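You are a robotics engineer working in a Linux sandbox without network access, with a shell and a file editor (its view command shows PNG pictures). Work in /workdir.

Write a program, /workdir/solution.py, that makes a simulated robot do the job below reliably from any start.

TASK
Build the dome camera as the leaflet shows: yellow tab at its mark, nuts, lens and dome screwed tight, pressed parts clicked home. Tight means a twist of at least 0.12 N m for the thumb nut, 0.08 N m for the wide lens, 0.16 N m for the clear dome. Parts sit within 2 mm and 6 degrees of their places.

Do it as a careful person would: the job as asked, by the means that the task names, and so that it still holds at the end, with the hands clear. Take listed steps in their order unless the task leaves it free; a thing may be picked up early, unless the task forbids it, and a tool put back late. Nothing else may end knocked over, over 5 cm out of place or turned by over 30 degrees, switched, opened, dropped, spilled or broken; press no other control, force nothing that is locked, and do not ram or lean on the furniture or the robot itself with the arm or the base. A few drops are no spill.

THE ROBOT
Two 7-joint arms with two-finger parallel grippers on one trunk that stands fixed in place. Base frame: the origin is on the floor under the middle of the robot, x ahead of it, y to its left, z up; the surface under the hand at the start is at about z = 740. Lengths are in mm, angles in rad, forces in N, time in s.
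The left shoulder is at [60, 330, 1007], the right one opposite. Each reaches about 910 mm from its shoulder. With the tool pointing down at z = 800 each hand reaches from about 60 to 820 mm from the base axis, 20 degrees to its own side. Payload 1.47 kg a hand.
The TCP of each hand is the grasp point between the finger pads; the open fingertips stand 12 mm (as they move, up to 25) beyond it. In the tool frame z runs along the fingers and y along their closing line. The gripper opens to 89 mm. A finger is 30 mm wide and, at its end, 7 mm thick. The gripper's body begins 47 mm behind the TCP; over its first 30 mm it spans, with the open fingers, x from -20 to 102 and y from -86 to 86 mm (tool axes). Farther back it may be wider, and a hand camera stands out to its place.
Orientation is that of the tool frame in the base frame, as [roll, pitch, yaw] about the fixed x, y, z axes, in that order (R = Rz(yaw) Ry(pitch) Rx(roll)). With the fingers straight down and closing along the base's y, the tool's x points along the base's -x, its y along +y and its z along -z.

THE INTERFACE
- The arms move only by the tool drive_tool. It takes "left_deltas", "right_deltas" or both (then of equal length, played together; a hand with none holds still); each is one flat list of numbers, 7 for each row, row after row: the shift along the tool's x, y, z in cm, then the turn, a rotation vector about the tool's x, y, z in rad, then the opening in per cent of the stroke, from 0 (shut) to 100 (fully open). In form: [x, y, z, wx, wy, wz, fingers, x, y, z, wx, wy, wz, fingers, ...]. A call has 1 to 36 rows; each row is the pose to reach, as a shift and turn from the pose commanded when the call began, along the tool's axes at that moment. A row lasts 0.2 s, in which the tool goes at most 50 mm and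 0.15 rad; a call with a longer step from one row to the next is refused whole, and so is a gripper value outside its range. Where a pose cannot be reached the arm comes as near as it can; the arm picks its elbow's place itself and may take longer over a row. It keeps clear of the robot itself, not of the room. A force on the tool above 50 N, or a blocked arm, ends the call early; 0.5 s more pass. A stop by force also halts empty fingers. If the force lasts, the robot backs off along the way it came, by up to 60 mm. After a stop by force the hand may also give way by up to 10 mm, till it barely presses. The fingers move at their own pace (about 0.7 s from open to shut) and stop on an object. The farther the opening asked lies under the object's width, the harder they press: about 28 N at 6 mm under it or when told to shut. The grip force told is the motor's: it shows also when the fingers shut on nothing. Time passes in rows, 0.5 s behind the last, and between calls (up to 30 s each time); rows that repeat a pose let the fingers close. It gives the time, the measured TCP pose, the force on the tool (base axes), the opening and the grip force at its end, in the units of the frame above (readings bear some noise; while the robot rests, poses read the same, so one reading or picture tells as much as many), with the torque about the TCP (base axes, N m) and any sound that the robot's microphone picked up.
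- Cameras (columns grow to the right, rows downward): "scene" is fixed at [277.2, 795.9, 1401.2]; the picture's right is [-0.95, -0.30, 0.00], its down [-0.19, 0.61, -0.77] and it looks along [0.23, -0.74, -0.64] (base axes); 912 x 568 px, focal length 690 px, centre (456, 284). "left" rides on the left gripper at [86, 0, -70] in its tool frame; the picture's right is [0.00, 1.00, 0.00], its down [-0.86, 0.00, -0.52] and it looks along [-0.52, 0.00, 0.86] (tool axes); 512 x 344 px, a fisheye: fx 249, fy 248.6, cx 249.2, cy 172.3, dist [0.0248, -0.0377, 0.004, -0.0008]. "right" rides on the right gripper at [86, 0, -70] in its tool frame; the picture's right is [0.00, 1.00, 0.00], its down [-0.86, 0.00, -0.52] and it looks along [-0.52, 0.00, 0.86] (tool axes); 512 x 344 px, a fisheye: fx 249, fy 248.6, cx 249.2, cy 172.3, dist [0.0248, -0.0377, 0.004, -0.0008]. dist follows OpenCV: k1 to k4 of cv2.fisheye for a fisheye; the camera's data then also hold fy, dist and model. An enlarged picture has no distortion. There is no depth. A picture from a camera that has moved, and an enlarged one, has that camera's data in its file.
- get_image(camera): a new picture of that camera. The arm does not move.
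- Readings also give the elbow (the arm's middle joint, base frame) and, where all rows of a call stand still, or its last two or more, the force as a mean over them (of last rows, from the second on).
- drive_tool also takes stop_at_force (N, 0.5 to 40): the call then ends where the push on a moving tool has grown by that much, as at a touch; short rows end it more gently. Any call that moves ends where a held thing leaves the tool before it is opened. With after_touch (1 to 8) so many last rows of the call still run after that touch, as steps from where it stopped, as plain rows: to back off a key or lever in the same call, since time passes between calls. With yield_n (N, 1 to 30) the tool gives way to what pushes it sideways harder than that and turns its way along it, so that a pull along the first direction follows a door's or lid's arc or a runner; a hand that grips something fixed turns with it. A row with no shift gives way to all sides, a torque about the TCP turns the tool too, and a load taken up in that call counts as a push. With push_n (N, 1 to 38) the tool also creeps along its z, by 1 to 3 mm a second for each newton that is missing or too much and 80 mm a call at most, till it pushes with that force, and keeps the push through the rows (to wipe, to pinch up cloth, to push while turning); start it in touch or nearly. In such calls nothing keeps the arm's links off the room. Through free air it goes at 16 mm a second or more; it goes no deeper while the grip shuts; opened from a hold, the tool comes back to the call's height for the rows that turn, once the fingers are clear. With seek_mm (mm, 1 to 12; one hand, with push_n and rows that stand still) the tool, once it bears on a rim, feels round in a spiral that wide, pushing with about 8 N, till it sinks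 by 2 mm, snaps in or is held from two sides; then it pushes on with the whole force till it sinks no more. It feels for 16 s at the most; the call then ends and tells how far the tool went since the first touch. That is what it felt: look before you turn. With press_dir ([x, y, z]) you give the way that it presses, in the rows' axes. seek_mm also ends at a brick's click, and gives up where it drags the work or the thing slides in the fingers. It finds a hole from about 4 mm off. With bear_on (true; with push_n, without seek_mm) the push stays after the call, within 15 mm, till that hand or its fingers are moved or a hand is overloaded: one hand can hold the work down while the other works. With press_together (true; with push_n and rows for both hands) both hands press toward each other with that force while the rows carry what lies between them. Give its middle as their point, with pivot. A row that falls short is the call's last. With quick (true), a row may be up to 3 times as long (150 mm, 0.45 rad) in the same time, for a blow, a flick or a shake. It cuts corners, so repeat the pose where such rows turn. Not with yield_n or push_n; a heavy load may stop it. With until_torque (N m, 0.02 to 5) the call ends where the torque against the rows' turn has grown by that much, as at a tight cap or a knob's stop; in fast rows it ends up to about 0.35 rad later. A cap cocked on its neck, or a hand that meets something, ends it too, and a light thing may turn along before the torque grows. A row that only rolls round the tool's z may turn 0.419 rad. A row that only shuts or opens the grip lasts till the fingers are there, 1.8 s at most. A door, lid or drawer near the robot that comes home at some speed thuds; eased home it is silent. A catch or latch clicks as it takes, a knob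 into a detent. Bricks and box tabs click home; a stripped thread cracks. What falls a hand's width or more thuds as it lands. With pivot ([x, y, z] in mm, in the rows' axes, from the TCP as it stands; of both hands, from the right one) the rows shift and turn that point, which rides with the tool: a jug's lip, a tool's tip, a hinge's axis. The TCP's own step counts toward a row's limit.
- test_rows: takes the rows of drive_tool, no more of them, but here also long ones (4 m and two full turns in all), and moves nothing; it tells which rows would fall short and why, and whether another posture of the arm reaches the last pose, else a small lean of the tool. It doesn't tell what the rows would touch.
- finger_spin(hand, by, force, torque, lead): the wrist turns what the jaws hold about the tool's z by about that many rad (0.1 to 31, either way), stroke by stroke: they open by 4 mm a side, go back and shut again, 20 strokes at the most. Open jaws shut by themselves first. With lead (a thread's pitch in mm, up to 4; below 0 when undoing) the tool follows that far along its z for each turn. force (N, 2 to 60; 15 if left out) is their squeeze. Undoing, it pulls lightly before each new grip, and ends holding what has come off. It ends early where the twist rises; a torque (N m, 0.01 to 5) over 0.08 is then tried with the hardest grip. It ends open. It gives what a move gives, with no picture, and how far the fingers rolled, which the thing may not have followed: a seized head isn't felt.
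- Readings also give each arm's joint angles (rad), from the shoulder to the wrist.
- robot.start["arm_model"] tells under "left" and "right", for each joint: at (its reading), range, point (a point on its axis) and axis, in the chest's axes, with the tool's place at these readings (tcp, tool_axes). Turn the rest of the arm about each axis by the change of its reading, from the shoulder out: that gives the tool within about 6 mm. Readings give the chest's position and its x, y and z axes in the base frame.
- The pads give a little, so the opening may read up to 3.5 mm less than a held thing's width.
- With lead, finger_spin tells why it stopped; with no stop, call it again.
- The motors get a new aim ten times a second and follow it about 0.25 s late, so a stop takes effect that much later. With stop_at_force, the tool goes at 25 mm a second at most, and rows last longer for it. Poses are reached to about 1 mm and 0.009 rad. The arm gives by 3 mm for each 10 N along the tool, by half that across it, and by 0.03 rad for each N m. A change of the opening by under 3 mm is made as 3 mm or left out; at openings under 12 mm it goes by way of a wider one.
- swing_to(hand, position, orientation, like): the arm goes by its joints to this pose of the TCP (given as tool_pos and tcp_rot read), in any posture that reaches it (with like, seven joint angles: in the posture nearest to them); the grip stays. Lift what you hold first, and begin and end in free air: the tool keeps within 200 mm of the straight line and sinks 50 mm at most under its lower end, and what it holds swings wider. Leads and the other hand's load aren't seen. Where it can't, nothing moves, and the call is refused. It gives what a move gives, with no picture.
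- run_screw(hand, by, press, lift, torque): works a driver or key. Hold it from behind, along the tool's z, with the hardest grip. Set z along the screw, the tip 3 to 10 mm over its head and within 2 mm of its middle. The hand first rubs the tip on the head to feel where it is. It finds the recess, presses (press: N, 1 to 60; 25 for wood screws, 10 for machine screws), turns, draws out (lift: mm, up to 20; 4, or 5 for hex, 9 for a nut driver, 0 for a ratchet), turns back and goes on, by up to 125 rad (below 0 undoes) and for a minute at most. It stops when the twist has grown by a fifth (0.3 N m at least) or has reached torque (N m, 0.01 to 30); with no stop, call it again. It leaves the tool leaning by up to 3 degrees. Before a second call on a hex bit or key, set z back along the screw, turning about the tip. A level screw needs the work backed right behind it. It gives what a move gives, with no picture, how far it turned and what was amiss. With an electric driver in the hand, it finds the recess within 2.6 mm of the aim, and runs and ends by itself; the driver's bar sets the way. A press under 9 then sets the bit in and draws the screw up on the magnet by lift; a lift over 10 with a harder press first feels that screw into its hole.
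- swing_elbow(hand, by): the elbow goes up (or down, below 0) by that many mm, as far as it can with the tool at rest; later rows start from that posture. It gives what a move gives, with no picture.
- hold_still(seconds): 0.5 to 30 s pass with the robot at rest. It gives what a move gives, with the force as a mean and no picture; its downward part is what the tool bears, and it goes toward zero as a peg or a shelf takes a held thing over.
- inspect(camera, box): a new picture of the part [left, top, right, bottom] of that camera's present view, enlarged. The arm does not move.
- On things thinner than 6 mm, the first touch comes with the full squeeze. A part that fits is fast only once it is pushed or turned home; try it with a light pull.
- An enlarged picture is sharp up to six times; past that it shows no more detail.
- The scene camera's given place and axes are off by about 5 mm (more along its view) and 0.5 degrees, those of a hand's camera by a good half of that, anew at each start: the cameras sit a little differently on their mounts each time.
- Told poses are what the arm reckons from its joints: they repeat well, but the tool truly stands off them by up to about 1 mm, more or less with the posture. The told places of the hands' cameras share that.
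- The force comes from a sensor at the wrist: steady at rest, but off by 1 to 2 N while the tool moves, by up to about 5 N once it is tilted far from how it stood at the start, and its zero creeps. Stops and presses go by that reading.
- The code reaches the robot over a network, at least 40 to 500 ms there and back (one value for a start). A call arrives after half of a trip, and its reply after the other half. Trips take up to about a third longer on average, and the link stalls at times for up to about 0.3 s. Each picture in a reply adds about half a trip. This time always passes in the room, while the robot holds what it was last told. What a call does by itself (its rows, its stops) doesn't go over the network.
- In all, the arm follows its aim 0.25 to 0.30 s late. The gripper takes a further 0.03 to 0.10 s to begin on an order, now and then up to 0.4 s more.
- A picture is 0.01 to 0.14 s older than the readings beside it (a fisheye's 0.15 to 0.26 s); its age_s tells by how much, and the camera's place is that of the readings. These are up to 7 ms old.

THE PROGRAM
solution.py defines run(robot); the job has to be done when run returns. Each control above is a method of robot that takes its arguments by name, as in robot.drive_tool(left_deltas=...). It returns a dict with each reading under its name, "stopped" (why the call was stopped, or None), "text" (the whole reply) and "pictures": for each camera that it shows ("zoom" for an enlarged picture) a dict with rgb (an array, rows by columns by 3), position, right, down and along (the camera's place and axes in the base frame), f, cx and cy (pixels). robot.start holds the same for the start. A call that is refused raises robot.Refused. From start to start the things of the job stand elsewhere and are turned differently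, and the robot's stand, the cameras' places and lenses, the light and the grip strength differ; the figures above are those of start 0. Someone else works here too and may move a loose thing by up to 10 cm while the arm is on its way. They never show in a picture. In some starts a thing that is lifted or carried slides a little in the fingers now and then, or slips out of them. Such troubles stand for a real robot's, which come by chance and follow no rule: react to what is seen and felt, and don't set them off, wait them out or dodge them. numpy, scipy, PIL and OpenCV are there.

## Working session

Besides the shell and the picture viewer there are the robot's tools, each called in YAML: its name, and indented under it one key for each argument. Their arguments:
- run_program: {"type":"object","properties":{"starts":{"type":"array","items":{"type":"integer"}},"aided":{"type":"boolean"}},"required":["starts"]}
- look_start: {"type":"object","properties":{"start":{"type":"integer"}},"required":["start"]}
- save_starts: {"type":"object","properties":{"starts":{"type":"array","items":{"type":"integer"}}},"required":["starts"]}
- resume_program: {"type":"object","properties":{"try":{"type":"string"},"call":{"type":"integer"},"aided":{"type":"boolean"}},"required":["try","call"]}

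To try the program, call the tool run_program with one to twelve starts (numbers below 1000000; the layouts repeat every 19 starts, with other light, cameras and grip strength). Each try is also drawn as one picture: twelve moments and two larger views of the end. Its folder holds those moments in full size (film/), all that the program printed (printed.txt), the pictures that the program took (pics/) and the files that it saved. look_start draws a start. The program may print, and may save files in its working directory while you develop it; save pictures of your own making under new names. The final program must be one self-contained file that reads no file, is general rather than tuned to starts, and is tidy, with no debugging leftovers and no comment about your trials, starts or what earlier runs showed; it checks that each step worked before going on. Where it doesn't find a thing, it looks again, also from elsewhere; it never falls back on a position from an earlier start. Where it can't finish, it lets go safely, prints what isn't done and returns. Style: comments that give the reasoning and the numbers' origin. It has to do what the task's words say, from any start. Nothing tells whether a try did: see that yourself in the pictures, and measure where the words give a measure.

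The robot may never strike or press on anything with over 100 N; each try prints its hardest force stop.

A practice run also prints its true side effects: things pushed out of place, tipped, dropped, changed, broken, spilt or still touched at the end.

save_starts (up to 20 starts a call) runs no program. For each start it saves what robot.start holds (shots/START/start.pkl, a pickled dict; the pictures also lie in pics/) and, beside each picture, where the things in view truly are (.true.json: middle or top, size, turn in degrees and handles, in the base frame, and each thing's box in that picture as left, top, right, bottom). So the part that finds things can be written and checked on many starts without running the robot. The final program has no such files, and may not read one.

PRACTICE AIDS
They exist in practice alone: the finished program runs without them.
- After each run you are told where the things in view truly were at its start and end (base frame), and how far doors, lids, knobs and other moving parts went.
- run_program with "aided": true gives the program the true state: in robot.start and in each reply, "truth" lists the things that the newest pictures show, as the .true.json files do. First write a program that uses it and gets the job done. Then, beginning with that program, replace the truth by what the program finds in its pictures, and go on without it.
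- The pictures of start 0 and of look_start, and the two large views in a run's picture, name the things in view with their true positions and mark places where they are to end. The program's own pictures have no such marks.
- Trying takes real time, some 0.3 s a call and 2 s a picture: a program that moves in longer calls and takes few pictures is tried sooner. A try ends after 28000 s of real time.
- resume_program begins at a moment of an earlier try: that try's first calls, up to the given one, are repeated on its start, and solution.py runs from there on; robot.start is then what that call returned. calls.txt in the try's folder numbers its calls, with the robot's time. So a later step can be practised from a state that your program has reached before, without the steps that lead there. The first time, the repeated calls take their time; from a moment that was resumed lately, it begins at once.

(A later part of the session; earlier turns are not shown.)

```bash
cd /workdir && head -c 29000 src/g_job.py
```

```text
# ----------------------------------------------------------------------------------------------
# Looking, taking and putting down
# ----------------------------------------------------------------------------------------------
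Load = namedtuple("Load", "kind width held origin")
# From 960 mm a picture covers 300 mm ahead by 320 mm across. The second round looks between the first one's places.
SURVEY_ROUNDS = ([(336, 120), (486, 120), (650, 120), (650, 420), (486, 420), (336, 420)],
                 [(400, 20), (570, 20), (570, 270), (570, 520), (400, 520), (400, 270)])


class Worker:
    def __init__(self, robot):
        self.link = Link(robot)
        self.hands = [Hand(self.link, side) for side in ("left", "right")]
        self.bench = Bench()

    def other(self, hand):
        return self.hands[hand is self.hands[0]]

    def safe_height(self, hand, start, end):
        """The TCP's height at which a hand and its load pass 12 mm over what stands between two poses."""
        def over(points, radius):
            return self.bench.top_along(start.at, end.at, radius) + 12 - min((points @ p.axes[2]).min() for p in (start, end))

        fingers, body = hand_points(min(hand.gap, hand.opening))
        if hand.load:
            # A load is carried low, so that it does not fall far if it slips.
            lowest = np.r_[fingers, hand.load.held.outer(circle(0, 0, 0, hand.load.kind.radius))]
            return max(over(lowest, np.linalg.norm(lowest[:, :2], axis=1).max() + 20), over(body, 200))
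        # An empty hand also clears the tallest loose part, wherever someone may have put it.
        return max(over(fingers, 80), over(body, 200), TRAY_FLOOR + DOME.height + 33)

    def move_over(self, hand, tool):
        """Takes a hand over all things and round the leaflet, till it hangs over a pose."""
        hand.straighten()
        for _ in range(2):
            start, stops = hand.pose, [tool]
            if abs(hand.wrist_at(tool) - hand.wrist_at(start)) > 0.3:
                stops[:0] = [self.bench.off_leaflet(p) for p in (start, tool) if self.bench.off_leaflet(p) is not p]
            for stop in stops:
                stop = stop.at_height(max(stop.at[2], self.safe_height(hand, stop, stop)))
                arrived = hand.travel(stop, self.safe_height(hand, hand.pose, stop), 24 if hand.load else 45)
            hand.straighten()
            if arrived:
                return
        self.bench.failures.append((hand.side, tool))
        raise Trouble(f"the {hand.side} hand does not reach its place")

    def park(self, hand):
        spot = np.array([380.0, 380.0 * hand.outward, 980.0])
        if np.linalg.norm(hand.pose.at - spot) > 30:
            yaw = yaw_of(hand.pose) + hand.azimuth(spot) - hand.azimuth(hand.pose.at)
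            self.move_over(hand, Pose(spot, tool_axes(yaw - hand.outward * 0.4 * hand.wrist)))

    def approach(self, hand, tool):
        self.park(self.other(hand))
        self.move_over(hand, tool)

    def survey(self):
        """Looks over the whole table; a second time, from other places, if something is missing."""
        views = []
        for places in SURVEY_ROUNDS:
            for hand in self.hands:
                self.park(self.other(hand))
                for x, y in places:
                    hand.opening = STROKE
                    hand.straighten()
                    hand.travel(hand.hanging(x, hand.outward * y, 960), 960)
                    views.append(hand.view((121, 0, 377, 220)))
                    if hand.mount is MOUNT:
                        hand.calibrate()
                        views[-1].camera = views[-1].tool * hand.mount
            if not self.bench.learn(views):
                break
        if not self.bench.work:
            raise Trouble(f"the {self.bench.stage.name} is not to be seen")

    def find_work(self, hand, stud=(0, 0, 0)):
        """Measures where the work stands now. It is light, so each step shifts it or swings it round a stud."""
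        bench, shape = self.bench, self.bench.work_shape()
        pose = bench.work.at_height(bench.floor(bench.work.at))
        view = hand.look(pose.at + 15 * UP, 68)
        if hand.load:
            view = view.behind(hand.load.kind.drums(view.tool * hand.load.held, 1.0))
        swings = [pose.swung(pose.outer(stud), a) for a in (np.linspace(-0.4, 0.4, 11) if bench.stage.marks else [0])]
        pose = best_of(view, shape, [slide_onto(view, shape, swung, 3.5 if any(stud) else 10) for swung in swings])
        if bench.stage.marks and not any(stud):
            pose = turn_onto(view, shape, pose, 0.06)
        fit = settle([(view, shape)], pose, (5, 5, 0.3, 1e-3, 1e-3, 0.05 if bench.stage.marks else 1e-3))
        if fit.support < 0.4:
            raise Trouble(f"the {bench.stage.name} is not where it was")
        bench.work = Pose.upright(fit.pose.at, fit.pose.yaw)
        return bench.work

    def find_part(self, hand, thing, pose):
        kind = thing.kind
        near = [solid for solid in self.bench.solids(thing) if solid.distance(pose.at) < kind.radius + 40]
        view = hand.look(pose.at + kind.height / 2 * UP, kind.radius + 14).behind(near)
        pose = slide_onto(view, kind.shape, pose.at_height(self.bench.floor(pose.at)), 7)
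        if kind.marks:
            pose = turn_onto(view, kind.shape, pose, 0.3)
        fit = settle([(view, kind.shape)], pose, (5, 5, 0.4, 1e-3, 1e-3, 0.1 if kind.marks else 1e-3))
        if fit.support < 0.4:
            raise Trouble(f"the {kind.name} is not where it was")
        return Pose.upright(fit.pose.at, fit.pose.yaw)

    def find_load(self, hand):
        """Measures how the held part sits between the fingers."""
        load, kind = hand.load, hand.load.kind
        if not hand.holds(load.width):
            raise Trouble(f"the {kind.name} is no longer in the hand")
        view = hand.look((hand.pose * load.held).at + kind.height / 2 * UP, kind.radius + 10)
        prior = view.tool * load.held
        slack = (1, 1, 0.4, 0.02, 0.02, 0.04 if kind is BOARD else 1e-3)
        fit = settle([(view, kind.shape)], slide_onto(view, kind.shape, prior, 2.5), slack, prior=prior)
        if fit.support < 0.35 or apart(fit.pose.at, prior.at) > 2:
            raise Trouble(f"the {kind.name} has slid in the fingers")
        held = Pose(view.tool.inner(fit.pose.at), load.held.axes @ turn(wrap(fit.pose.yaw - prior.yaw) * UP))
        hand.load = load._replace(held=held)

    def close_on(self, hand, tool, width):
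        """Goes down round a part of this width and shuts the jaws on it."""
        hand.go(tool.at_height(hand.pose.at[2]))
        if hand.lower(tool, 5) < 1.5:
            hand.settle_at(tool, 0.7)
            hand.set_gap(0)
            if hand.holds(width):
                return
        self.bench.failures.append((hand.side, tool))
        raise Trouble("the fingers do not get round the part")

    def pick(self, plan):
        hand, grip, thing = plan.hand, plan.grip, plan.thing
        hand.opening = grip.width + SPARE
        self.approach(hand, plan.start * grip.held.inverse())
        pose = self.find_work(hand) if thing.kind is self.bench.stage else self.find_part(hand, thing, plan.start)
        self.close_on(hand, pose * grip.held.inverse(), grip.width)
        # The jaws centre the part between them; along their pads it stays where it was seen.
        seen = hand.pose.inner(pose.at)
        hand.load = Load(thing.kind, grip.width, Pose((seen[0], grip.held.at[1], seen[2]), grip.held.axes), pose)
        self.bench.forget(thing)

    def let_go(self, hand, width):
        hand.set_gap(width + SPARE)
        hand.load = None
        hand.go(hand.pose.at_height(max(hand.pose.at[2], self.safe_height(hand, hand.pose, hand.pose))), 12)

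    def put_down(self, hand, pose):
        tool = pose * hand.load.held.inverse()
        self.move_over(hand, tool)
        hand.lower(tool.shifted(4 * UP), 4)
        hand.lower(tool.shifted(-3 * UP), 1.2, 5)
        self.let_go(hand, hand.load.width)

    def relay(self, plan):
        """Moves a loose part to another place on the table."""
        self.pick(plan)
        self.put_down(plan.hand, plan.goal)
        self.bench.loose.append(plan.thing._replace(pose=plan.goal))
        return self.bench.loose[-1]

    def withdraw(self):
        """Puts back what a hand carries, lets go of all else, and parks both hands."""
        for hand in self.hands:
            if hand.load and hand.holds(hand.load.width):
                with contextlib.suppress(Trouble):
                    self.put_down(hand, hand.load.origin)
            hand.load = None
            if hand.pose.at[2] < 900:
                hand.set_gap(hand.gap + SPARE if hand.gap > 1.2 else 0)
                hand.go(hand.pose * Pose((0, 0, -45)), 12)
        for hand in self.hands:
            with contextlib.suppress(Trouble):
                self.park(hand)


# ----------------------------------------------------------------------------------------------
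# The steps of the leaflet
# ----------------------------------------------------------------------------------------------
PECKS = [np.zeros(3), *circle(0, 0, 0, 0.7, 6), *circle(0, 0, 0, 1.4, 8)]
SWING = 1.1  # rad to either side: any farther, and a finger that turns a nut meets the board's column


class Builder(Worker):
    def best_plan(self, things, goals, hands):
        """A part is built in with the fingers upright, if it has such a grip."""
        kind = things[0].kind
        grips = [grip for grip in GRIPS[kind] if grip.held.lean < 0.1] or GRIPS[kind]
        return min((self.bench.plan(thing, goals, hands, grips) for thing in things), key=lambda plan: plan.cost)

    def loose(self, kind):
        things = [thing for thing in self.bench.loose if thing.kind.part is kind]
        if not things:
            raise Trouble(f"no {kind.name} is to be seen")
        return things

    def bring_near(self, kind, goals):
        """Plans a part's way to the work. One that is far off or hemmed in is first moved to a free spot."""
        things = [self.stand_card(thing) if thing.kind is FLAT_CARD else thing for thing in self.loose(kind)]
        direct = self.best_plan(things, goals, self.hands)
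        spot = self.bench.free_spots(direct.thing, self.hands)[0]
        with self.bench.leaving_out(direct.thing):
            moved = [Thing(kind, Pose.upright(spot, yaw), 1) for yaw in (TURNS[::4] if kind.marks else [0])]
            onward = self.best_plan(moved, goals, self.hands)
        ends = [onward.thing.pose] if kind.marks else [Pose.upright(spot, yaw) for yaw in TURNS]
        relay = min((self.bench.plan(thing, ends, self.hands, GRIPS[kind]) for thing in things), key=lambda p: p.cost)
        if relay.cost + onward.cost > direct.cost - 15:
            return direct
        return self.best_plan([self.relay(relay)], goals, self.hands)

    def stand_card(self, thing):
        """Lays the card with its lower edge away from a shoulder, where there is room, and tips it onto that edge."""
        bench, solids = self.bench, self.bench.solids(thing)
        options = [(hand, thing.pose) for hand in self.hands]
        options += [(hand, Pose.upright(spot, hand.azimuth(spot) - math.pi / 2))
                    for spot in bench.free_spots(thing, self.hands)[::10] for hand in self.hands]
        hand, pose = min(options, key=lambda o: bench.costs(o[0], TIPPING_GRIP, [o[1], o[1] * TIPPED], solids).sum())
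        if pose is not thing.pose:
            thing = self.relay(bench.plan(thing, [pose], self.hands, GRIPS[FLAT_CARD]))
        self.pick(Plan(0, hand, TIPPING_GRIP, thing, thing.pose, None))
        flat = hand.load.origin
        self.put_down(hand, flat * TIPPED)
        bench.loose.append(Thing(CARD, flat * STOOD, 1))
        return bench.loose[-1]

    def work_spot(self, within):
        """The best place on the bare table for the work, and how much better it is than the present one."""
        bench = self.bench
        thing = Thing(bench.stage, bench.work, 1)
        spots = [spot for spot in bench.free_spots(thing, self.hands, within) if spot[2] == TABLE and spot[0] > 415]
        spots = np.array([bench.work.at, *spots[:1]])
        unease = bench.unease(spots, thing, self.hands)
        return spots[unease.argmin()], unease[0] - unease.min()

    def place_base(self):
        """Moves the base to where both hands reach it with room to spare, unless it stands there already."""
        bench = self.bench
        spot, gain = self.work_spot(math.inf)
        if gain > 15:
            goals = [Pose.upright(spot, yaw) for yaw in TURNS]
            plan = bench.plan(Thing(BASE, bench.work, 1), goals, self.hands, GRIPS[BASE])
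            self.pick(plan)
            bench.work = None
            self.put_down(plan.hand, plan.goal)
            bench.work = plan.goal

    def screw_side(self, hand):
        """The side of the work from which a hand screws: the other hand then has room to come in from opposite."""
        return hand.azimuth(self.bench.work.at) + 1.35 * hand.outward

    def present(self, hand, step):
        """Turns the work on the table, by the board's column, till a nut's stud is on this hand's side."""
        bench = self.bench
        yaw = self.screw_side(hand) - heading(step.seat)
        if step.kind is NUT and abs(wrap(bench.work.yaw - yaw)) > 0.3:
            goal = Pose.upright(self.work_spot(25)[0], yaw)
            self.pick(bench.plan(Thing(DECK, bench.work, 1), [goal], [hand], GRIPS[DECK]))
            held, width, hand.load = hand.load.held, hand.load.width, None
            hand.travel((goal * held.inverse()).at_height(hand.pose.at[2]), hand.pose.at[2], 10)
            bench.work = hand.pose * held
            self.let_go(hand, width)
            self.find_work(hand)

    def screw_axis(self, hand, step):
        """A frame on a thread's axis; its x points to the side from which the hand works."""
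        work = self.bench.work
        axis = work.outer((*step.seat[:2], 0))
        return Pose.upright(axis, heading(axis - work.at) if step.kind is NUT else self.screw_side(hand))

    def put_on(self, step):
        """Fetches a step's part and sets it into its place; gives the hand that did it."""
        bench, kind, screwed = self.bench, step.kind, isinstance(step.fastening, Thread)
        rest = np.array([*step.seat[:2], step.rest])
        goals = [bench.work * Pose.upright(rest + 30 * screwed * UP, yaw) for yaw in ([0] if kind.marks else TURNS)]
        plan = self.bring_near(kind, goals)
        hand = plan.hand
        if screwed:
            self.present(hand, step)
            goal = self.screw_axis(hand, step) * Pose.upright(step.rest * UP, math.pi + 0.45)
            plan = self.best_plan([plan.thing], [goal], [hand])
        place = bench.work.inverse() * plan.goal
        self.pick(plan)
        if not any(self.insert(hand, step, self.take_aim(hand, place)) for _ in range(2)):
            bench.failures.append((hand.side, hand.pose))
            raise Trouble(f"the {kind.name} does not go in")
        bench.fitted.append(step)
        width, axis, hand.load = hand.load.width, (hand.pose * hand.load.held).at, None
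        if screwed:
            self.stroke(hand, axis, 0.9, step.fastening.snug)
        self.let_go(hand, width)
        return hand

    def take_aim(self, hand, place):
        """Measures the work and the held part from one pose, so that the camera's errors cancel."""
        tool = self.bench.work * place * hand.load.held.inverse()
        aside = tool.shifted((33 + 0.3 * hand.load.kind.radius) * level(yaw_of(tool)))
        self.approach(hand, aside.at_height(self.safe_height(hand, aside, tool)))
        self.find_load(hand)
        return self.find_work(hand) * place * hand.load.held.inverse()

    def insert(self, hand, step, tool):
        """Lowers the held part to its rest, pecking round the aim if it meets the rim; tells if it went in."""
        hover = tool.shifted((step.entry + 2 - step.rest) * UP)
        hand.go(tool.at_height(hand.pose.at[2]), 24)
        if hand.lower(hover, 5) > 1.5:
            return False
        deep = 3 + min(2.5, 0.55 * (step.entry - step.rest))
        for peck in PECKS:
            hand.settle_at(hover.shifted(peck))
            if hand.lower(tool.shifted(peck - 3 * UP), 1.2, deep) < deep:
                return True
            hand.go(hand.pose.at_height(hover.at[2]), 5)
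        return False

    def find_fitted(self, hand, step):
        """Gives the pose of a step's part in the frame of its seat. One that is not there has to be fetched anew."""
        bench, kind = self.bench, step.kind
        # The fingers move on past the part, out of the camera's sight of it.
        yaw = yaw_of(hand.pose)
        self.approach(hand, Pose(bench.work.outer(step.seat) + 35 * level(yaw), tool_axes(yaw)))
        seat = self.find_work(hand) * Pose(step.seat)
        blinds = [drum for other in bench.fitted if other is not step
                  for drum in other.kind.drums(bench.work * Pose(other.seat), -0.5)]
        view = hand.look(seat.at + kind.height / 2 * UP, kind.radius + 12).behind(blinds)
        heights = np.arange(-1, step.rest - step.seat[2] + 3, 0.4)
        pose = best_of(view, kind.shape, [seat.shifted(z * UP) for z in heights])
        if kind is MODULE:
            pose = turn_onto(view, kind.shape, pose, 0.6)
        fit = settle([(view, kind.shape)], pose, (0.5, 0.5, 1, 0.01, 0.01, 0.1 if kind.marks else 1e-3))
        if fit.support < 0.3 or apart(fit.pose.at, seat.at) > 2:
            bench.fitted.remove(step)
            raise Trouble(f"the {kind.name} is not in its place")
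        return seat.inverse() * fit.pose

    def easiest(self, hand, grips, poses):
        """Of the ways to hold a part that is on the work, the tool's pose with the most room and the least turning."""
        bench, options = self.bench, []
        for grip in grips:
            tools = [pose * grip.held.inverse() for pose in poses]
            costs = bench.costs(hand, grip, poses, bench.solids()) + grip.toll
            options += zip(costs + [abs(hand.wrist_at(tool) - hand.wrist) for tool in tools], tools)
        return min(options, key=lambda option: option[0])[1]

    def true_up(self, hand, step, seen):
        """Turns the night module on its column till its tab is at the mark: nothing there guides it."""
        width = GRIPS[MODULE][0].width
        for _ in range(3):
            # A little over a third of the task's 6 degrees.
            if abs(seen.yaw) < 0.04:
                return
            part = self.bench.work * Pose(step.seat) * Pose.upright(seen.at, seen.yaw)
            tool, hand.opening = self.easiest(hand, GRIPS[MODULE], [part]), width + SPARE
            self.approach(hand, tool)
            self.close_on(hand, tool, width)
            hand.go(hand.pose.swung(part.at, -seen.yaw))
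            self.let_go(hand, width)
            seen = self.find_fitted(hand, step)
        if abs(seen.yaw) > 0.08:
            raise Trouble("the yellow tab is not at its mark")

    def press_home(self, hand, step):
        push = step.fastening
        poses = [self.bench.work * Pose.upright(step.seat, yaw) for yaw in TURNS]
        home, hand.opening = self.easiest(hand, [grip_at(push.gap, push.z * UP)], poses), push.gap
        hover = home.shifted((step.rest - step.seat[2] + 4) * UP)
        self.approach(hand, home)
        if hand.lower(hover, 5) > 1.5:
            raise Trouble(f"the {step.kind.name} stands too high to be pressed")
        hand.settle_at(hover, 0.6)
        done = hand.press(home, push.silent)
        # Under the push, fingers that stand apart may have closed in on the part.
        self.let_go(hand, push.gap)
        if not done:
            raise Trouble(f"the {step.kind.name} does not go home")

    def stroke(self, hand, axis, angle, snug):
        """Shuts the jaws and turns them clockwise with a light push; tells if the twist rose to `snug`."""
        start, hand.opening = hand.pose, 0
        arc = [start.swung(axis, -a) for a in np.linspace(0, angle, math.ceil(angle / 0.38) + 1)]
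        push = hand.push(5)
        stopped = hand.drive([start, *(p.shifted(push) for p in arc), arc[-1].shifted(0.2 * push)],
                             quick=True, until_torque=snug)
        return bool(stopped)

    def wrench(self, hand, step, offset):
        """The pose in which a hand turns a part: its camera outward, its fingers `offset` mm out from the axis."""
        thread = step.fastening
        return self.screw_axis(hand, step) * grip_at(thread.width, thread.z * UP, math.pi, 0, -offset).held.inverse()

    def wind_back(self, hand, step, offset, angle):
        """Opens the jaws and turns them to an angle, counted anticlockwise from the middle of their swing."""
        axis, tool = self.screw_axis(hand, step).at, self.wrench(hand, step, offset)
        now, hand.opening = wrap(yaw_of(hand.pose) - yaw_of(tool)), step.fastening.width + SPARE - 2
        back = [tool.swung(axis, a) for a in np.linspace(now, angle, 2 + int(abs(angle - now) / 0.38))]
        hand.drive([hand.pose, *back[1:], back[-1], back[-1]], quick=True)

    def run_down(self, hand, step):
        """Turns a nut, lens or dome stroke by stroke till it is snug.

        A stroke also stops now and then where the part only binds, so it takes two stops in a row.
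        """
        thread, stops = step.fastening, 0
        for _ in range(thread.strokes + 4):
            self.wind_back(hand, step, thread.offset, SWING)
            stopped = self.stroke(hand, self.screw_axis(hand, step).at, 2 * SWING, thread.snug)
            if not hand.holds(thread.width):
                raise Trouble(f"the {step.kind.name} is no longer between the fingers")
            if stopped and step.kind is NUT:
                self.find_work(hand, step.seat)
            stops = stops + 1 if stopped else 0
            if stops == 2:
                return

    def hold_down(self, hand, side, hold):
        """Leans a hand's shut fingertips on the work, from opposite `side`."""
        out = -level(side)
        axes = turn((heading(out) - hand.outward * math.pi / 2) * UP) @ turn((-hand.outward * hold.lean, 0, 0)) @ DOWN
        tool = Pose(self.bench.work.at + hold.radius * out + hold.z * UP - tip_depth(0) * axes[:, 2], axes)
        back = 1.6 * out if hold.sideways else UP
        hand.opening = 0
        # It takes its posture while still well away from the other arm.
        self.move_over(hand, Pose(hand.pose.at, axes))
        self.move_over(hand, tool * Pose((0, 0, -80)))
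        hand.go(tool.shifted(5 * back) * Pose((0, 0, -8)), 20)
        hand.go(tool.shifted(5 * back), 5, stop_at_force=6)
        touched = 0.5 < hand.lower(tool.shifted(-5 * back), 1.2, 8 * back @ back, back) < 8 * back @ back
        if touched:
            height, way = hand.pose.at[2], unit(-UP - 0.15 * out) @ axes
            hand.drive([hand.pose] * 6, push_n=hold.force, bear_on=True, press_dir=way.tolist())
        if not touched or hand.pose.at[2] < height - 5:
            raise Trouble("the holding hand finds no hold")

    def tighten(self, hand, step):
        """Twists a part on, by the wrist's torque reading, while the other hand holds; gives the most twist reached."""
        thread, helper, axis = step.fastening, self.other(hand), self.screw_axis(hand, step)
        most = 0.0
        for stroke in range(24):
            # To keep clear of the other hand, this one stands 9 mm back and swings only 0.35 rad to either side.
            self.wind_back(hand, step, 9, 0.35)
            zero, twist, left = hand.twist(axis.at), 0.0, 0.7
            hand.set_gap(0)
            if stroke == 0:
                self.hold_down(helper, axis.yaw, thread.hold)
            while left > 0.04 and most < thread.tight:
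                angle = min(left, max(0.06, thread.pace * (1 - twist / thread.tight)))
                if hand.drive([hand.pose.swung(axis.at, -share * angle) for share in (0.33, 0.67, 1, 1, 1)]):
                    raise Trouble("the hands are in each other's way")
                twist, left = max(0.0, hand.twist(axis.at) - zero), left - angle
                most = max(most, twist)
            if most >= thread.tight:
                break
        hand.set_gap(thread.width + SPARE)
        helper.go(helper.pose * Pose((0, 0, -80)), 12)
        return most

    def screw_home(self, hand, step):
        thread = step.fastening
        self.present(hand, step)
        hand.opening = thread.width + SPARE
        self.approach(hand, self.wrench(hand, step, thread.offset))
        self.close_on(hand, self.wrench(hand, step, thread.offset), thread.width)
        self.run_down(hand, step)
        twist = self.tighten(hand, step)
        self.let_go(hand, thread.width)
        if twist < 0.85 * thread.tight:
            raise Trouble(f"the {step.kind.name} does not get tight")

    def get_on(self, step):
        """Sees to it that a step's part is in its place; gives the hand that is there and the part's pose."""
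        bench = self.bench
        accounted = [thing.kind.part for thing in bench.loose] + [other.kind for other in bench.fitted]
        if step not in bench.fitted and accounted.count(step.kind) < step.kind.count:
            # A part that is nowhere on the table may have fallen into its place.
            bench.fitted.append(step)
        if step in bench.fitted:
            hand = min(self.hands, key=lambda h: apart(h.shoulder, bench.work.at))
            hand.opening = 60
            self.approach(hand, hand.hanging(*bench.work.at[:2], 0))
            try:
                return hand, self.find_fitted(hand, step)
            except Trouble:
                if step in bench.fitted:
                    raise
        hand = self.put_on(step)
        return hand, self.find_fitted(hand, step)

    def do(self, step, clicks):
        """Does one step. `clicks` is how many had been heard before it: a part may click as it is set in."""
        if self.bench.stage is BASE:
            self.place_base()
        hand, seen = self.get_on(step)
        if isinstance(step.fastening, Push):
            if self.link.clicks == clicks:
                if step.kind is MODULE:
                    self.true_up(hand, step, seen)
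                self.press_home(hand, step)
                self.find_fitted(hand, step)
        else:
            if step.fastening:
                self.screw_home(hand, step)
                seen = self.find_fitted(hand, step)
            # One picture tells a height to about 1.5 mm only; a part that has not gone down stands 5 mm or more high.
            if seen.at[2] > 3.5:
                raise Trouble(f"the {step.kind.name} stands {seen.at[2]:.0f} mm too high")
        self.bench.finished.append(step)

    def build(self):
        """Does the steps in order. After any trouble it lets go, looks over the table and tries again."""
        lost = True
        for step in STEPS:
            clicks = self.link.clicks
            for _ in range(5):
                try:
                    if lost:
                        self.survey()
                    lost = False
                    self.do(step, clicks)
                    break
                except Trouble as trouble:
                    print(f"{step.kind.name}: {trouble}")
                    lost = True
                    self.withdraw()
            else:
                return STEPS[STEPS.index(step):]
        return []


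def run(robot):
    builder = Builder(robot)
    undone = builder.build()
    builder.withdraw()
    print("Not done: " + ", ".join(step.kind.name for step in undone) if undone else "The dome camera is built.")
```

```bash
cd /workdir && tail -c +29001 src/g_job.py; echo ------; cat xlog.py xcfg.py ed.py
```

```text
------


# ---------------- development only: tracing ----------------
import time, pickle, os, traceback, json
np.set_printoptions(precision=2, suppress=True, linewidth=200)
_T=open('trace.txt','w',buffering=1); _S=dict(n=0,clock=0,depth=0,truth=[],link=None,fit=None,t0=time.time())
def log(*a): print('%4d %6.1f'%(_S['n'],_S['clock']),' '*_S['depth'],*a,file=_T)
_call0=Link.call
def _slouch(r,s):
    P=Pose(r[s+'_tool_pos'],Rotation.from_euler('xyz',r[s+'_tcp_rot']).as_matrix()); o=1 if s=='left' else -1
    return wrap(r[s+'_joint angles'][6]-o*(yaw_of(P)-heading(P.at-(60,330*o,0)))-math.pi)
def _call(self,name,**k):
    _S['n']+=1; _S['link']=self
    before=self.reading
    try: r=_call0(self,name,**k)
    except Trouble as e: log('. REFUSED',name,str(e)[:200]); raise
    if 'clock' in r: _S['clock']=r['clock']
    if r.get('truth'): _S['truth']=r['truth']
    extra=' '.join(l for l in r['text'].split('\n') if not l.startswith(('left_','right_','chest','clock','left joints','right joints','stopped in','stops so','truth')))
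    if name=='drive_tool':
        s='left' if 'left_deltas' in k else 'right'; o=' '.join('%s=%s'%(a[:5],b) for a,b in k.items() if not a.endswith('deltas') and a not in('press_dir','quick'))
        P=Pose(r[s+'_tool_pos'],Rotation.from_euler('xyz',r[s+'_tcp_rot']).as_matrix())
        log('.',s[0].upper(),len(k[s+'_deltas'])//7,P.at,'y%.2f l%.2f w%.2f s%.2f'%(yaw_of(P),P.lean,r[s+'_joint angles'][6],_slouch(r,s)),'g%.1f/%.0f'%(r[s+'_finger_gap'],r.get(s+'_gripper_force',0)),np.array(r[s+'_ft_force']),o or '',('STOP '+r['stopped'].split('; the comm')[0].replace('stopped in ','').replace('the force on the tool changed by as much as was asked','force').replace('the torque grew by the amount asked','torque').replace(' (%s hand)'%s,'')[:110]) if r['stopped'] else '',extra[:140])
    elif name=='swing_to': s=k['hand']; log('. SWING',s,np.array(before[s+'_joint angles']),'->',np.array(r[s+'_joint angles']),'want',np.array(k['like']),np.array(r[s+'_tool_pos'])-before[s+'_tool_pos'],r['stopped'] or '',extra[:100])
    elif name=='swing_elbow': s=k['hand']; log('. ELBOW',s,'%.2f -> %.2f'%(_slouch(before,s),_slouch(r,s)),np.array(r[s+'_tool_pos'])-before[s+'_tool_pos'],r['stopped'] or '',extra[:100])
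    elif 'heard' in extra: log('.',name,extra[-80:])
    return r
Link.call=_call
_view0=Hand.view; _V=open('views.jsonl','w',buffering=1)
def _view(self,box):
    v=_view0(self,box); v.n=_S['n']
    print(json.dumps(dict(n=v.n,side=self.side,gap=self.gap,cam=[v.camera.at.tolist(),v.camera.axes.tolist()],tool=[v.tool.at.tolist(),v.tool.axes.tolist()],truth=_S['truth'])),file=_V)
    return v
Hand.view=_view
_NAME={'base':'camera base','board':'round board','housing':'camera shell','base with its board':'camera base','base with its housing':'camera base'}
def _err(kind,p):
    c=[t for t in _S['truth'] if t['name']==_NAME.get(kind.name,kind.name) and 'centre' in t]
    if not c: return ''
    t=min(c,key=lambda t:apart(t['centre'],p.at))
    return 'true-fit %s yaw %.1f'%(np.r_[t['centre'][:2],t['foot_top_z'][0]]-p.at,math.degrees(wrap(math.radians(t['yaw'])-p.yaw)))
_settle0=settle
def settle(sights,pose,slack,*a,**k):
    f=_settle0(sights,pose,slack,*a,**k)
    if _S.get('kind'):
        kind=_S['kind'][-1]; pr=k.get('prior') or _S['exp'][-1]
        log('FIT',kind.name,'view',getattr(sights[0][0],'n','?'),f.pose.at,'yaw %.1f lean %.3f sup %.2f n %d'%(math.degrees(f.pose.yaw),f.pose.lean,f.support,f.count),'moved',f.pose.at-pr.at,'%.1f'%math.degrees(wrap(f.pose.yaw-pr.yaw)),_err(kind,f.pose))
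    return f
_S['kind']=[]; _S['exp']=[]
def _fmt(x):
    if isinstance(x,Hand): return x.side
    if isinstance(x,Step): return '%s@%s'%(x.kind.name,np.array(x.seat))
    if isinstance(x,Kind): return x.name
    if isinstance(x,Thing): return '%s%s'%(x.kind.name,x.pose.at.round())
    if isinstance(x,Plan): return 'Plan(%.1f %s %s y%.2f held%s lean%.2f -> %s)'%(x.cost,x.hand.side,_fmt(x.thing),x.start.yaw,x.grip.held.at,x.grip.held.lean,x.goal and (x.goal.at,round(x.goal.yaw,2)))
    if isinstance(x,Pose): return '%s y%.1f'%(x.at,math.degrees(x.yaw))
    if isinstance(x,Hold): return ''
    if isinstance(x,(float,np.floating)): return '%.3f'%x
    if isinstance(x,list): return '[%d]'%len(x)
    return str(x)
def _wrap(cls,name,ctx=None):
    f0=getattr(cls,name)
    def f(self,*a,**k):
        if not ctx or name=='find_fitted': log(name.upper(),*map(_fmt,a))
        if ctx: c=ctx(self,*a); _S['kind'].append(c[0]); _S['exp'].append(c[1])
        _S['depth']+=1
        try: r=f0(self,*a,**k)
        except Trouble as e:
            if not hasattr(e,'logged'): log('TROUBLE',name,e); e.logged=True
            raise
        finally:
            _S['depth']-=1
            if ctx: _S['kind'].pop(); _S['exp'].pop()
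        if r is not None and (not ctx or name=='find_fitted'): log('=',name,_fmt(r))
        return r
    setattr(cls,name,f)
for _n in 'survey pick put_down relay withdraw close_on'.split(): _wrap(Worker,_n)
for _n in 'stand_card present insert press_home true_up run_down hold_down tighten do'.split(): _wrap(Builder,_n)
_wrap(Worker,'find_work',lambda s,h,*a:(s.bench.stage,s.bench.work))
_wrap(Worker,'find_part',lambda s,h,t,p:(t.kind,p))
_wrap(Worker,'find_load',lambda s,h:(h.load.kind,h.pose*h.load.held))
_wrap(Builder,'find_fitted',lambda s,h,st:(st.kind,s.bench.work*Pose(st.seat)))
_wrap(Hand,'lower')
_tw0=Hand.twist
def _tw(self,p):
    r=_tw0(self,p); log('twist %.3f'%r); return r
Hand.twist=_tw
_mf0=mount_from_fingers
def mount_from_fingers(v):
    r=_mf0(v); log('CAL',r[0].at,'sup %.2f'%r[1]); return r
_learn0=Bench.learn
def _learn(self,views):
    m=_learn0(self,views)
    log('LEARN',len(views),'missing',[k.name for k in m],'work',self.work and (self.work.at,round(self.work.yaw,2)),'leaflet',[(l.pose.at[0].round(),round(l.pose.yaw,2)) for l in self.leaflet],'trays',len(self.trays))
    log('  ',' '.join('%s%s%.2f'%(t.kind.name.split()[-1]+('(st)' if t.kind is CARD else ''),t.pose.at[:2].round(),t.score) for t in self.loose))
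    return m
Bench.learn=_learn
_run0=run
def run(robot):
    try: _run0(robot)
    except Exception as e: log(traceback.format_exc()); print('CRASH',repr(e))
    finally: log('END real %.0f cpu %.0f'%(time.time()-_S['t0'],time.process_time()))
def _build(self):
    lost=True; undone=[]
    for step in STEPS:
        clicks=self.link.clicks
        for k in range(3):
            if _S['clock']>2500: return undone+STEPS[STEPS.index(step):]
            try:
                if lost: self.survey()
                lost=False
                self.do(step,clicks); break
            except Trouble as trouble:
                print(f"{step.kind.name}: {trouble}"); self.withdraw()
                if 'tight' in str(trouble): undone.append(step); break
                lost=True
        else:
            undone.append(step)
            if step.kind in (SLEEVE,BOARD,MODULE,IR_RING,HOUSING) and step not in self.bench.fitted: return undone+STEPS[STEPS.index(step)+1:]
    return undone
Builder.build=_build
def sub(f,a,b):
    f='src/'+f; s=open(f).read(); assert s.count(a)==1,(f,a,s.count(a)); open(f,'w').write(s.replace(a,b))
def between(f,a,b,new):
    f='src/'+f; s=open(f).read(); assert s.count(a)==1,(f,a,s.count(a)); i=s.index(a); j=s.index(b,i+len(a)); open(f,'w').write(s[:i]+new+s[j:])
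```

```bash
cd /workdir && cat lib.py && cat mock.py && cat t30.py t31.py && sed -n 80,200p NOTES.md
```

```text
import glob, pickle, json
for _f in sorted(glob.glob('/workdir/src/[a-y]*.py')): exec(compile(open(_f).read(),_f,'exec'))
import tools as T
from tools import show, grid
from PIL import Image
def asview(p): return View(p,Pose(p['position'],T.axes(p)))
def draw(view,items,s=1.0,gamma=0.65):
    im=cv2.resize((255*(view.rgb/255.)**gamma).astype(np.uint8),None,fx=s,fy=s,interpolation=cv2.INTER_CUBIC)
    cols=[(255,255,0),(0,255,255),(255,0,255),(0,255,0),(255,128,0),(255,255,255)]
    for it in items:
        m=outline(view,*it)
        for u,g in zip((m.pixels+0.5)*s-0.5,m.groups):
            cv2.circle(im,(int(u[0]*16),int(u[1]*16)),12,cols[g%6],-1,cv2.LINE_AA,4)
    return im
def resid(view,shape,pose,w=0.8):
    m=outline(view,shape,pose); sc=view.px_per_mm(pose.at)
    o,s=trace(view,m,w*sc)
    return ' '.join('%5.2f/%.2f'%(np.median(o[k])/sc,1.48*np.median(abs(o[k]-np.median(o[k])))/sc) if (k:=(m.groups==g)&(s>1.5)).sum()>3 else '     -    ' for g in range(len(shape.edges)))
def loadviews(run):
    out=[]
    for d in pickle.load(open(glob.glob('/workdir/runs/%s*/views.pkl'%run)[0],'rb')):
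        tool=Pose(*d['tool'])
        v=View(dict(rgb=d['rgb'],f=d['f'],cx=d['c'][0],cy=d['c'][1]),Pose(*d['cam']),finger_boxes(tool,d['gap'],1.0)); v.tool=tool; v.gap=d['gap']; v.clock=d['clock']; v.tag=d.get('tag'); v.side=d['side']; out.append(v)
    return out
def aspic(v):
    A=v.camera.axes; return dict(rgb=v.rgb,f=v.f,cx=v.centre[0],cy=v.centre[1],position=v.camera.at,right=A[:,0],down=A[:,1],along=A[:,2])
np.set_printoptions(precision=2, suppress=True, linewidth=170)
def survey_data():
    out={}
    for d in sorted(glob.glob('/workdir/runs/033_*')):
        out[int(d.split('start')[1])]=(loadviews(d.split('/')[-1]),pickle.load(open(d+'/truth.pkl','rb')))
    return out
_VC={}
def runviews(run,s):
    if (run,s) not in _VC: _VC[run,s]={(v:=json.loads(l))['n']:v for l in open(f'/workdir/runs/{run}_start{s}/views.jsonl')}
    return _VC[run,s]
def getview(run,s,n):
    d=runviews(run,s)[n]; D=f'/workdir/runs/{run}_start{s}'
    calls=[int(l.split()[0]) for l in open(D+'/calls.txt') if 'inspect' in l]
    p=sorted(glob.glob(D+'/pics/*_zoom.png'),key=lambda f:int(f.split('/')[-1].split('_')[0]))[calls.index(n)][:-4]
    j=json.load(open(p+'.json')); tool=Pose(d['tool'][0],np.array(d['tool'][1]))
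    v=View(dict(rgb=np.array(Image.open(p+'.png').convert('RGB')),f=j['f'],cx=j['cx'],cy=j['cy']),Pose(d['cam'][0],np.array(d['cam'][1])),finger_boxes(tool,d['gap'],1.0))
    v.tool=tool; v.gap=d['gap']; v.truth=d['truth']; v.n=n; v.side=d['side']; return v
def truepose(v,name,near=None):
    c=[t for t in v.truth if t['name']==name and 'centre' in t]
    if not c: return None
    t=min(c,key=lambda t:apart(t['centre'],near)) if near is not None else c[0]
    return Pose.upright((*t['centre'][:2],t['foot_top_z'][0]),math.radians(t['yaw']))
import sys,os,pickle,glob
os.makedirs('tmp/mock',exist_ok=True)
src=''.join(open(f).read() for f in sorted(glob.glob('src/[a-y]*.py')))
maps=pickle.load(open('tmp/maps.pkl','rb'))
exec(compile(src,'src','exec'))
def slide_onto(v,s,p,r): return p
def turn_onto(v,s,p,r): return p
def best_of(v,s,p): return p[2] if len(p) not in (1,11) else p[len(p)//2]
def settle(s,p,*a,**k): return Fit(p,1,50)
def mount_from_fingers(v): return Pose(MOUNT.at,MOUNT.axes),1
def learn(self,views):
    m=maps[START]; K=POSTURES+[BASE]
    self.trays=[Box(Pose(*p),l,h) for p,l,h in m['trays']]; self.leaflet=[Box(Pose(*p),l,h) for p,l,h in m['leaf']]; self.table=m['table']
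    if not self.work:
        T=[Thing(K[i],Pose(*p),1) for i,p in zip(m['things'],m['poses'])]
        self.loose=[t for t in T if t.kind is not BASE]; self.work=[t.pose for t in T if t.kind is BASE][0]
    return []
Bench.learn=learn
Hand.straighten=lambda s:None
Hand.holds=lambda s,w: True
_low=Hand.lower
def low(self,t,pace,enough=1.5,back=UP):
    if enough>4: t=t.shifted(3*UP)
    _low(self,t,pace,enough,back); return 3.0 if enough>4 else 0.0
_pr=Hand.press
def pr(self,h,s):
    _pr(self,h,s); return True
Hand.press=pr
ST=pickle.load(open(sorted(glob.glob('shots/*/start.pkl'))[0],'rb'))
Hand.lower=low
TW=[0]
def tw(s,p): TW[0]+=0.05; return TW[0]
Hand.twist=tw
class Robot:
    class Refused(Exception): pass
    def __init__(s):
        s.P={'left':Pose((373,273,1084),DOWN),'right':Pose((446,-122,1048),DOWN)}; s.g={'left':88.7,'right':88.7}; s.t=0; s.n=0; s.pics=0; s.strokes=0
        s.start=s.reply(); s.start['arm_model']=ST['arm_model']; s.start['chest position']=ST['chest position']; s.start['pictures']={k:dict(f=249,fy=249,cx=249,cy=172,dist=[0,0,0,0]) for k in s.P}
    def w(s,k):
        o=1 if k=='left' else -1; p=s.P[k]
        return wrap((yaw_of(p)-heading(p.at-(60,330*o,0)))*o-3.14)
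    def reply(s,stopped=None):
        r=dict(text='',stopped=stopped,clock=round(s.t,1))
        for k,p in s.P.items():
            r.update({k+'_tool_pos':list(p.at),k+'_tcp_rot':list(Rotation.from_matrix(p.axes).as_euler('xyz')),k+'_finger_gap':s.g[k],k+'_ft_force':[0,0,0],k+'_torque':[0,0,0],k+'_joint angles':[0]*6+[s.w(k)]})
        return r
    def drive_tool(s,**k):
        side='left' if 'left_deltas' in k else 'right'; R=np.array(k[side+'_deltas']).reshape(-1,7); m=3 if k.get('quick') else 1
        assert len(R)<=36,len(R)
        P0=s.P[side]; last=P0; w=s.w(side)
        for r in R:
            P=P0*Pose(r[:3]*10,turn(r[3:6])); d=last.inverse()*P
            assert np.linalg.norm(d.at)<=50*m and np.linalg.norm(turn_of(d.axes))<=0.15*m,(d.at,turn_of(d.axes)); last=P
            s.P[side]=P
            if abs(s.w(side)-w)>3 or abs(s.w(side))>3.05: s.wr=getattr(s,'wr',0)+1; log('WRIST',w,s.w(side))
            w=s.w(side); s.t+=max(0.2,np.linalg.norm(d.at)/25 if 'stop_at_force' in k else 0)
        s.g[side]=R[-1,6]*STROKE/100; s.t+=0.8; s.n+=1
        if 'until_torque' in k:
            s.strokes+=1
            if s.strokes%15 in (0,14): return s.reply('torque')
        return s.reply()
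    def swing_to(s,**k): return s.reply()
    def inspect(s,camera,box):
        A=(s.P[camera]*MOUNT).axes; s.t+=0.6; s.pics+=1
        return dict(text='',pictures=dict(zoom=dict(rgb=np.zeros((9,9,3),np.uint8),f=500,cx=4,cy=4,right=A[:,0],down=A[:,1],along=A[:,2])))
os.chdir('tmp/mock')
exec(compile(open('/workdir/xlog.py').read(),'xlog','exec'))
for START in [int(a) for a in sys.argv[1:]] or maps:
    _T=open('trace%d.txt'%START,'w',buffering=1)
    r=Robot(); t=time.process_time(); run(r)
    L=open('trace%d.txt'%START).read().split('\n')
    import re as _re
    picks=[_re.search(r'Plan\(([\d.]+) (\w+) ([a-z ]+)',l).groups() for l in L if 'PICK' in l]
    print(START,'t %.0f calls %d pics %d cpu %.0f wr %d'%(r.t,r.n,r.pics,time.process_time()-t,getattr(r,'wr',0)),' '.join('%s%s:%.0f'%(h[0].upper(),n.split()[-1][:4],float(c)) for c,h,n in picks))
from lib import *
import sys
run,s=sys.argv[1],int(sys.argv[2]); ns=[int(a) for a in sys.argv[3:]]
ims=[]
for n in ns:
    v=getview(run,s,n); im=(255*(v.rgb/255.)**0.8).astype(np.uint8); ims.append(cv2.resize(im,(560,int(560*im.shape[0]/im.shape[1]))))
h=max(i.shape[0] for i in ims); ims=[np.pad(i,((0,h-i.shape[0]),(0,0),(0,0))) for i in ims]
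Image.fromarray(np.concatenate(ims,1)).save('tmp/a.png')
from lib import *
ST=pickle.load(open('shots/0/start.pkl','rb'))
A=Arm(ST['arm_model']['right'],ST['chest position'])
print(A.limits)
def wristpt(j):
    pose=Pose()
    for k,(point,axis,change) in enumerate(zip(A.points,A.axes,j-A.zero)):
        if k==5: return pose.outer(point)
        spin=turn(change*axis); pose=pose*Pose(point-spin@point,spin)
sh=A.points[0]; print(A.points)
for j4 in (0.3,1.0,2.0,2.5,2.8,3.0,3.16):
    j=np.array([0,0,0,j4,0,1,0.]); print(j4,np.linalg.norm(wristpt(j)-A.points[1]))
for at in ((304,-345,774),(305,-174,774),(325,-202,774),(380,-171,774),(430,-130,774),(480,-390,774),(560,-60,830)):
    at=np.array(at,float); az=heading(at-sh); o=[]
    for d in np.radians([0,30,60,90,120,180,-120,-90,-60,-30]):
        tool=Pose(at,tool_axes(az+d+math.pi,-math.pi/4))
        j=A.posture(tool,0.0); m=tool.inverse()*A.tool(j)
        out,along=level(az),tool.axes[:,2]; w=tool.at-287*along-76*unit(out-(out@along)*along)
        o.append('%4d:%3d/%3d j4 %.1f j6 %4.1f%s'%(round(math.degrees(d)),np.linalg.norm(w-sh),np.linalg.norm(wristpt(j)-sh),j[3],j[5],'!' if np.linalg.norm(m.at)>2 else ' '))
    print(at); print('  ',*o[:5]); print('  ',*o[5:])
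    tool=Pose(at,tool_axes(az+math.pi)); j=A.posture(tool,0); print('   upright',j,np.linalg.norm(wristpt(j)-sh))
```

```bash
cd /workdir && cat rd.py tw.py tr.py && python3 rd.py 038 && python3 tw.py 038 | cut -c1-260
```

```text
import sys,re,glob
run=sys.argv[1]; pat=sys.argv[2] if len(sys.argv)>2 else ''
for d in sorted(glob.glob(f'runs/{run}_start*')):
    cur=None
    for l in open(d+'/trace.txt'):
        if 'RUN_DOWN' in l: cur=[d.split('start')[1],l.split()[0],l.split()[3][0],l.split()[5][:4],l.split()[-1],'']; t0=float(l.split()[1])
        elif cur:
            if 'until=' in l: cur[-1]+='S' if 'STOP' in l else '.'
            if 'FIT' in l: cur[-1]+="'"
            if 'TIGHTEN' in l or 'TROUBLE' in l:
                if re.search(pat,cur[3]): print(*cur,'%.0fs'%(float(l.split()[1])-t0),'T'*('TROUBLE' in l))
                cur=None
import sys,re,glob
run=sys.argv[1]; pat=sys.argv[2] if len(sys.argv)>2 else ''
for d in sorted(glob.glob(f'runs/{run}_start*')):
    L=open(d+'/trace.txt').read().split('\n'); cur=None
    for l in L:
        if 'TIGHTEN' in l: cur=[d[-2:],l.split()[0],' '.join(l.split()[3:6])[:22]]; z=None; opened=False
        elif cur is not None:
            m=re.search(r' g([\d.]+)/(\d+)',l)
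            if m and (' . '+cur[2][0].upper()) in l: opened=int(m[2])<3
            m=re.search(r'twist (-?[\d.]+)',l)
            if m:
                if opened: z=float(m[1]); cur.append('|')
                else: cur.append('%d'%round(1000*(float(m[1])-z)))
            if '= tighten' in l or 'TROUBLE' in l:
                if re.search(pat,cur[2]): print(' '.join(cur),'T' if 'TROUBLE' in l else '')
                cur=None
import sys,re
def load(run,s): return open(f'runs/{run}_start{s}/trace.txt').read().split('\n')
def short(l):
    l=re.sub(r'\s+',' ',l).replace('[ ','[').replace(' ]',']').replace('base with its board','deck').replace('base with its housing','shell').replace('out of reach, approached as far as the arm can','OOR').replace('array(','').replace('np.float64','')
    return l.strip()
if __name__=='__main__':
    run,s=sys.argv[1:3]; L=load(run,s); a=sys.argv[3]
    if a.isdigit():
        b=int(sys.argv[4]); pat=sys.argv[5] if len(sys.argv)>5 else None
        for l in L:
            m=re.match(r' *(\d+) ',l)
            if m and int(a)<=int(m[1])<=b and not re.search(r'LOWER|= lower',l) and not (pat and re.search(pat,l)): print(short(l)[:230])
    else:
        n=int(sys.argv[4]); k=int(sys.argv[5]) if len(sys.argv)>5 else 1
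        idx=[i for i,l in enumerate(L) if re.search(a,l)]
        for i in idx[:k]:
            for l in L[max(0,i-n):i+1]: print(short(l)[:250])
            print('--')
47 179 r nut@ 16.7] ....S'S' 34s 
47 409 l nut@ ] ......S'........S'..S'S' 109s 
47 551 r nut@ ] .S'...S'.S'.S'S' 62s 
47 1014 r lens 53.5] S.SS 20s 
48 181 l nut@ 16.7] ................S'S' 100s 
48 309 l nut@ ] ...........S'....S'S' 100s 
48 479 l nut@ ] ....S'...........S'S' 102s 
48 895 r lens 53.5] .......SS 53s 
48 1232 r dome 37] .......SS 53s 
49 359 l nut@ 16.7] ......S'.....S'S' 78s 
49 547 l nut@ ] ..S'..............S'S' 105s 
49 758 l nut@ ] S'.....S'..........S'S' 107s 
49 1068 r lens 53.5] .......SS 53s 
49 1307 r dome 37] .......SS 55s 
50 296 l nut@ 16.7] ................S'S' 100s 
50 424 l nut@ ] ................S'S' 101s 
50 552 l nut@ ] ................S'S' 100s 
50 859 r lens 53.5] ..S..S.S.SS 59s 
50 1112 r dome 37] ........SS 56s 
51 179 l nut@ 16.7] S'.S'...............S'S' 106s 
51 306 l nut@ ] ............S'....S'S' 105s 
51 427 l nut@ ] ................S'S' 101s 
51 745 r lens 53.5] .......SS 53s 
51 1061 r dome 37] ........SS 57s 
52 185 r nut@ 16.7] ...............S'S' 101s 
52 372 l nut@ ] ...S'..........S'.S'.S'S' 112s 
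52 497 l nut@ ] .......S'.S'.......S'S' 109s 
52 808 r lens 53.5] ......SS 48s 
52 1054 r dome 37] ........SS 59s 
53 179 l nut@ 16.7] ................S'S' 109s 
53 308 l nut@ ] ................S'S' 110s 
53 432 r nut@ ] S'S' 9s 
53 520 l nut@ ] ................S'S' 110s 
53 875 r lens 53.5] ........SS 64s 
53 1063 r dome 37] ........SS 62s 
54 649 l nut@ 16.7] ..........S'S' 63s 
54 758 r nut@ 16.7] S'S' 7s 
47 193 right thumb nut@[ | -8 6 | 1 -12 | 9 8 | 19 13 5 | 26 24 23 | -10 8 | 8 21 | -19 0 | 5 2 | 15 12 | 16 1 | 16 25 | 19 13 26 | 3 -4 | 10 -9 | 15 22 | 7 -5 | -4 5 | 1 -7 | 3 8 | 9 10 | 9 16 | 20 13 20 | 14 2 
47 453 left thumb nut@[-29.55 | -1 -5 | 21 5 8 | 0 -16 | 2 29 | 39 66 49 | 43 8 37 | 43 139 156 | -17 174 
47 578 right thumb nut@[ | -18 -22 | 1 -21 | -14 -14 | -13 -2 | -17 -8 | 0 15 | -23 -4 | 11 -2 | 8 13 | 23 1 28 | 15 -4 | 5 13 | 6 2 | -24 -18 | -21 -19 | 2 16 | 25 11 38 | 9 11 | 1 8 | 12 6 | -8 -27 | -11 -5 | -21 -17 | 10 21 
47 1022 right wide lens@[ | 0 -16 | 10 22 | 11 11 | -5 13 | 17 41 41 | -15 33 | 16 44 30 | 25 32 29 | 32 26 34 | 14 15 | 14 24 15 | 3 22 | 21 17 28 | -26 11 | 17 34 28 | -3 30 | 26 33 24 | 13 26 | 94 88 124 135 
48 219 left thumb nut@[ | -31 -14 | -2 -15 | 2 6 | 35 35 38 | -13 21 | 5 36 | 41 180 
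48 348 left thumb nut@[-29.55 | -27 -27 | -7 -9 | -19 15 | 5 14 | -16 -11 | 14 5 | 36 116 148 | -8 97 | -17 98 | -15 123 | -6 92 | -21 160 | -16 119 | -23 87 | -19 122 | -28 101 | -31 108 | 14 176 
48 518 left thumb nut@[ | -16 -23 | -28 -8 | 34 1 20 | -9 9 | -10 11 | -20 17 | 26 -27 10 | 72 15 -18 | 76 33 -7 | 110 49 -9 | 56 8 -16 | 60 6 -13 | 76 29 -8 | 105 76 -3 7 | 86 52 -13 | 114 6 -6 | 24 -49 9 | 75 44 -2 | 86 52 -20 | 90 75 -8 | 104 77 13 1 | 98 6
48 913 right wide lens@[ | 67 83 131 
48 1250 right clear dome@[ | 266 
49 390 left thumb nut@[ | 2 -6 | -8 -21 | 16 17 | -14 -10 | -13 -3 | -4 -1 | -14 -4 | 10 3 | 9 18 | -5 5 | -14 -7 | -10 5 | -23 2 | -16 -16 | -17 2 | -7 -1 | 15 37 | 43 44 54 | 14 19 | 46 33 17 | 64 76 66 | 81 90 80 | 93 87 57 66 | 42 71 84 
49 588 left thumb nut@[-29.55 | -12 -13 | -19 -3 | 14 -1 | -15 -19 | -1 20 | 23 13 25 | 39 13 32 | 59 17 5 | 62 -6 2 | 67 20 -16 | 68 -1 -8 | 88 41 -6 | 83 57 -8 | 68 15 -8 | 78 23 -5 | 71 29 -15 | 64 10 -17 | 118 51 -5 | 51 -18 -19 | 117 68 -8 5 | 40 -12 -14 
49 800 left thumb nut@[ | -15 18 | 3 17 | -3 20 | -22 0 | 31 38 43 | 4 31 | 25 152 166 
49 1086 right wide lens@[ | 145 
49 1325 right clear dome@[ | 183 229 283 
50 334 left thumb nut@[ | -7 17 | 1 11 | 6 28 | 3 9 | -3 23 | 29 69 63 | 79 84 131 | 112 179 
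50 462 left thumb nut@[-29.55 | -17 13 | 33 49 9 | 11 33 | -9 30 | 1 35 | 4 40 | 23 214 
50 590 left thumb nut@[ | 6 18 | 43 -7 29 | 4 -8 | -6 -10 | -22 34 | 20 50 35 | 10 166 
50 881 right wide lens@[ | 190 
50 1132 right clear dome@[ | 326 
51 223 left thumb nut@[ | 16 7 | -10 -11 | -17 -11 | -20 -15 | -8 12 | 1 27 | 52 193 
51 347 left thumb nut@[-29.55 | -2 0 | -6 14 | -10 -9 | 3 21 | -6 34 | 38 0 -6 | 28 170 
51 465 left thumb nut@[ | -17 2 | -16 2 | -18 7 | -25 3 | -16 5 | 42 46 31 | 43 104 81 | 138 160 
51 763 right wide lens@[ | 95 149 
51 1081 right clear dome@[ | 227 392 
52 221 right thumb nut@[ | -12 -7 | -16 -14 | 35 24 30 | -4 -11 | 32 16 23 | 29 28 29 | 31 45 40 | 15 35 | 25 38 -4 | 42 49 61 | 52 20 48 | 77 80 93 | 63 -23 69 | 83 63 16 | 79 94 81 | 54 105 85 | 22 40 80 | 56 -40 72 | 64 3 -1 | 186 
52 417 left thumb nut@[-29.55 | 13 -13 | -17 18 | 15 26 | 1 16 | 1 48 | -1 31 | 49 68 188 
52 539 left thumb nut@[ | -14 19 | 31 10 20 | 2 27 | -1 25 | 2 39 | 14 38 | 39 178 
52 824 right wide lens@[ | 15 4 12 | -10 10 | 4 1 | 76 108 98 109 110 | 70 132 
52 1074 right clear dome@[ | 259 
53 217 left thumb nut@[ | -14 -11 | -1 -15 | -11 -10 | -13 25 | 21 37 43 | 13 35 | 3 141 | -16 175 
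53 346 left thumb nut@[-29.55 | T
53 438 right thumb nut@[-29.5 | -11 -8 | -15 -1 | 13 11 | 22 5 25 | 34 38 31 | 29 33 36 | 46 133 79 | 190 
53 558 left thumb nut@[ | -9 10 | -17 -12 | -7 -13 | -2 24 | -22 13 | -3 37 | 15 188 
53 895 right wide lens@[ | 117 124 126 
53 1083 right clear dome@[ | 356 
54 675 left thumb nut@[ | T
54 764 right thumb nut@[ | T
```

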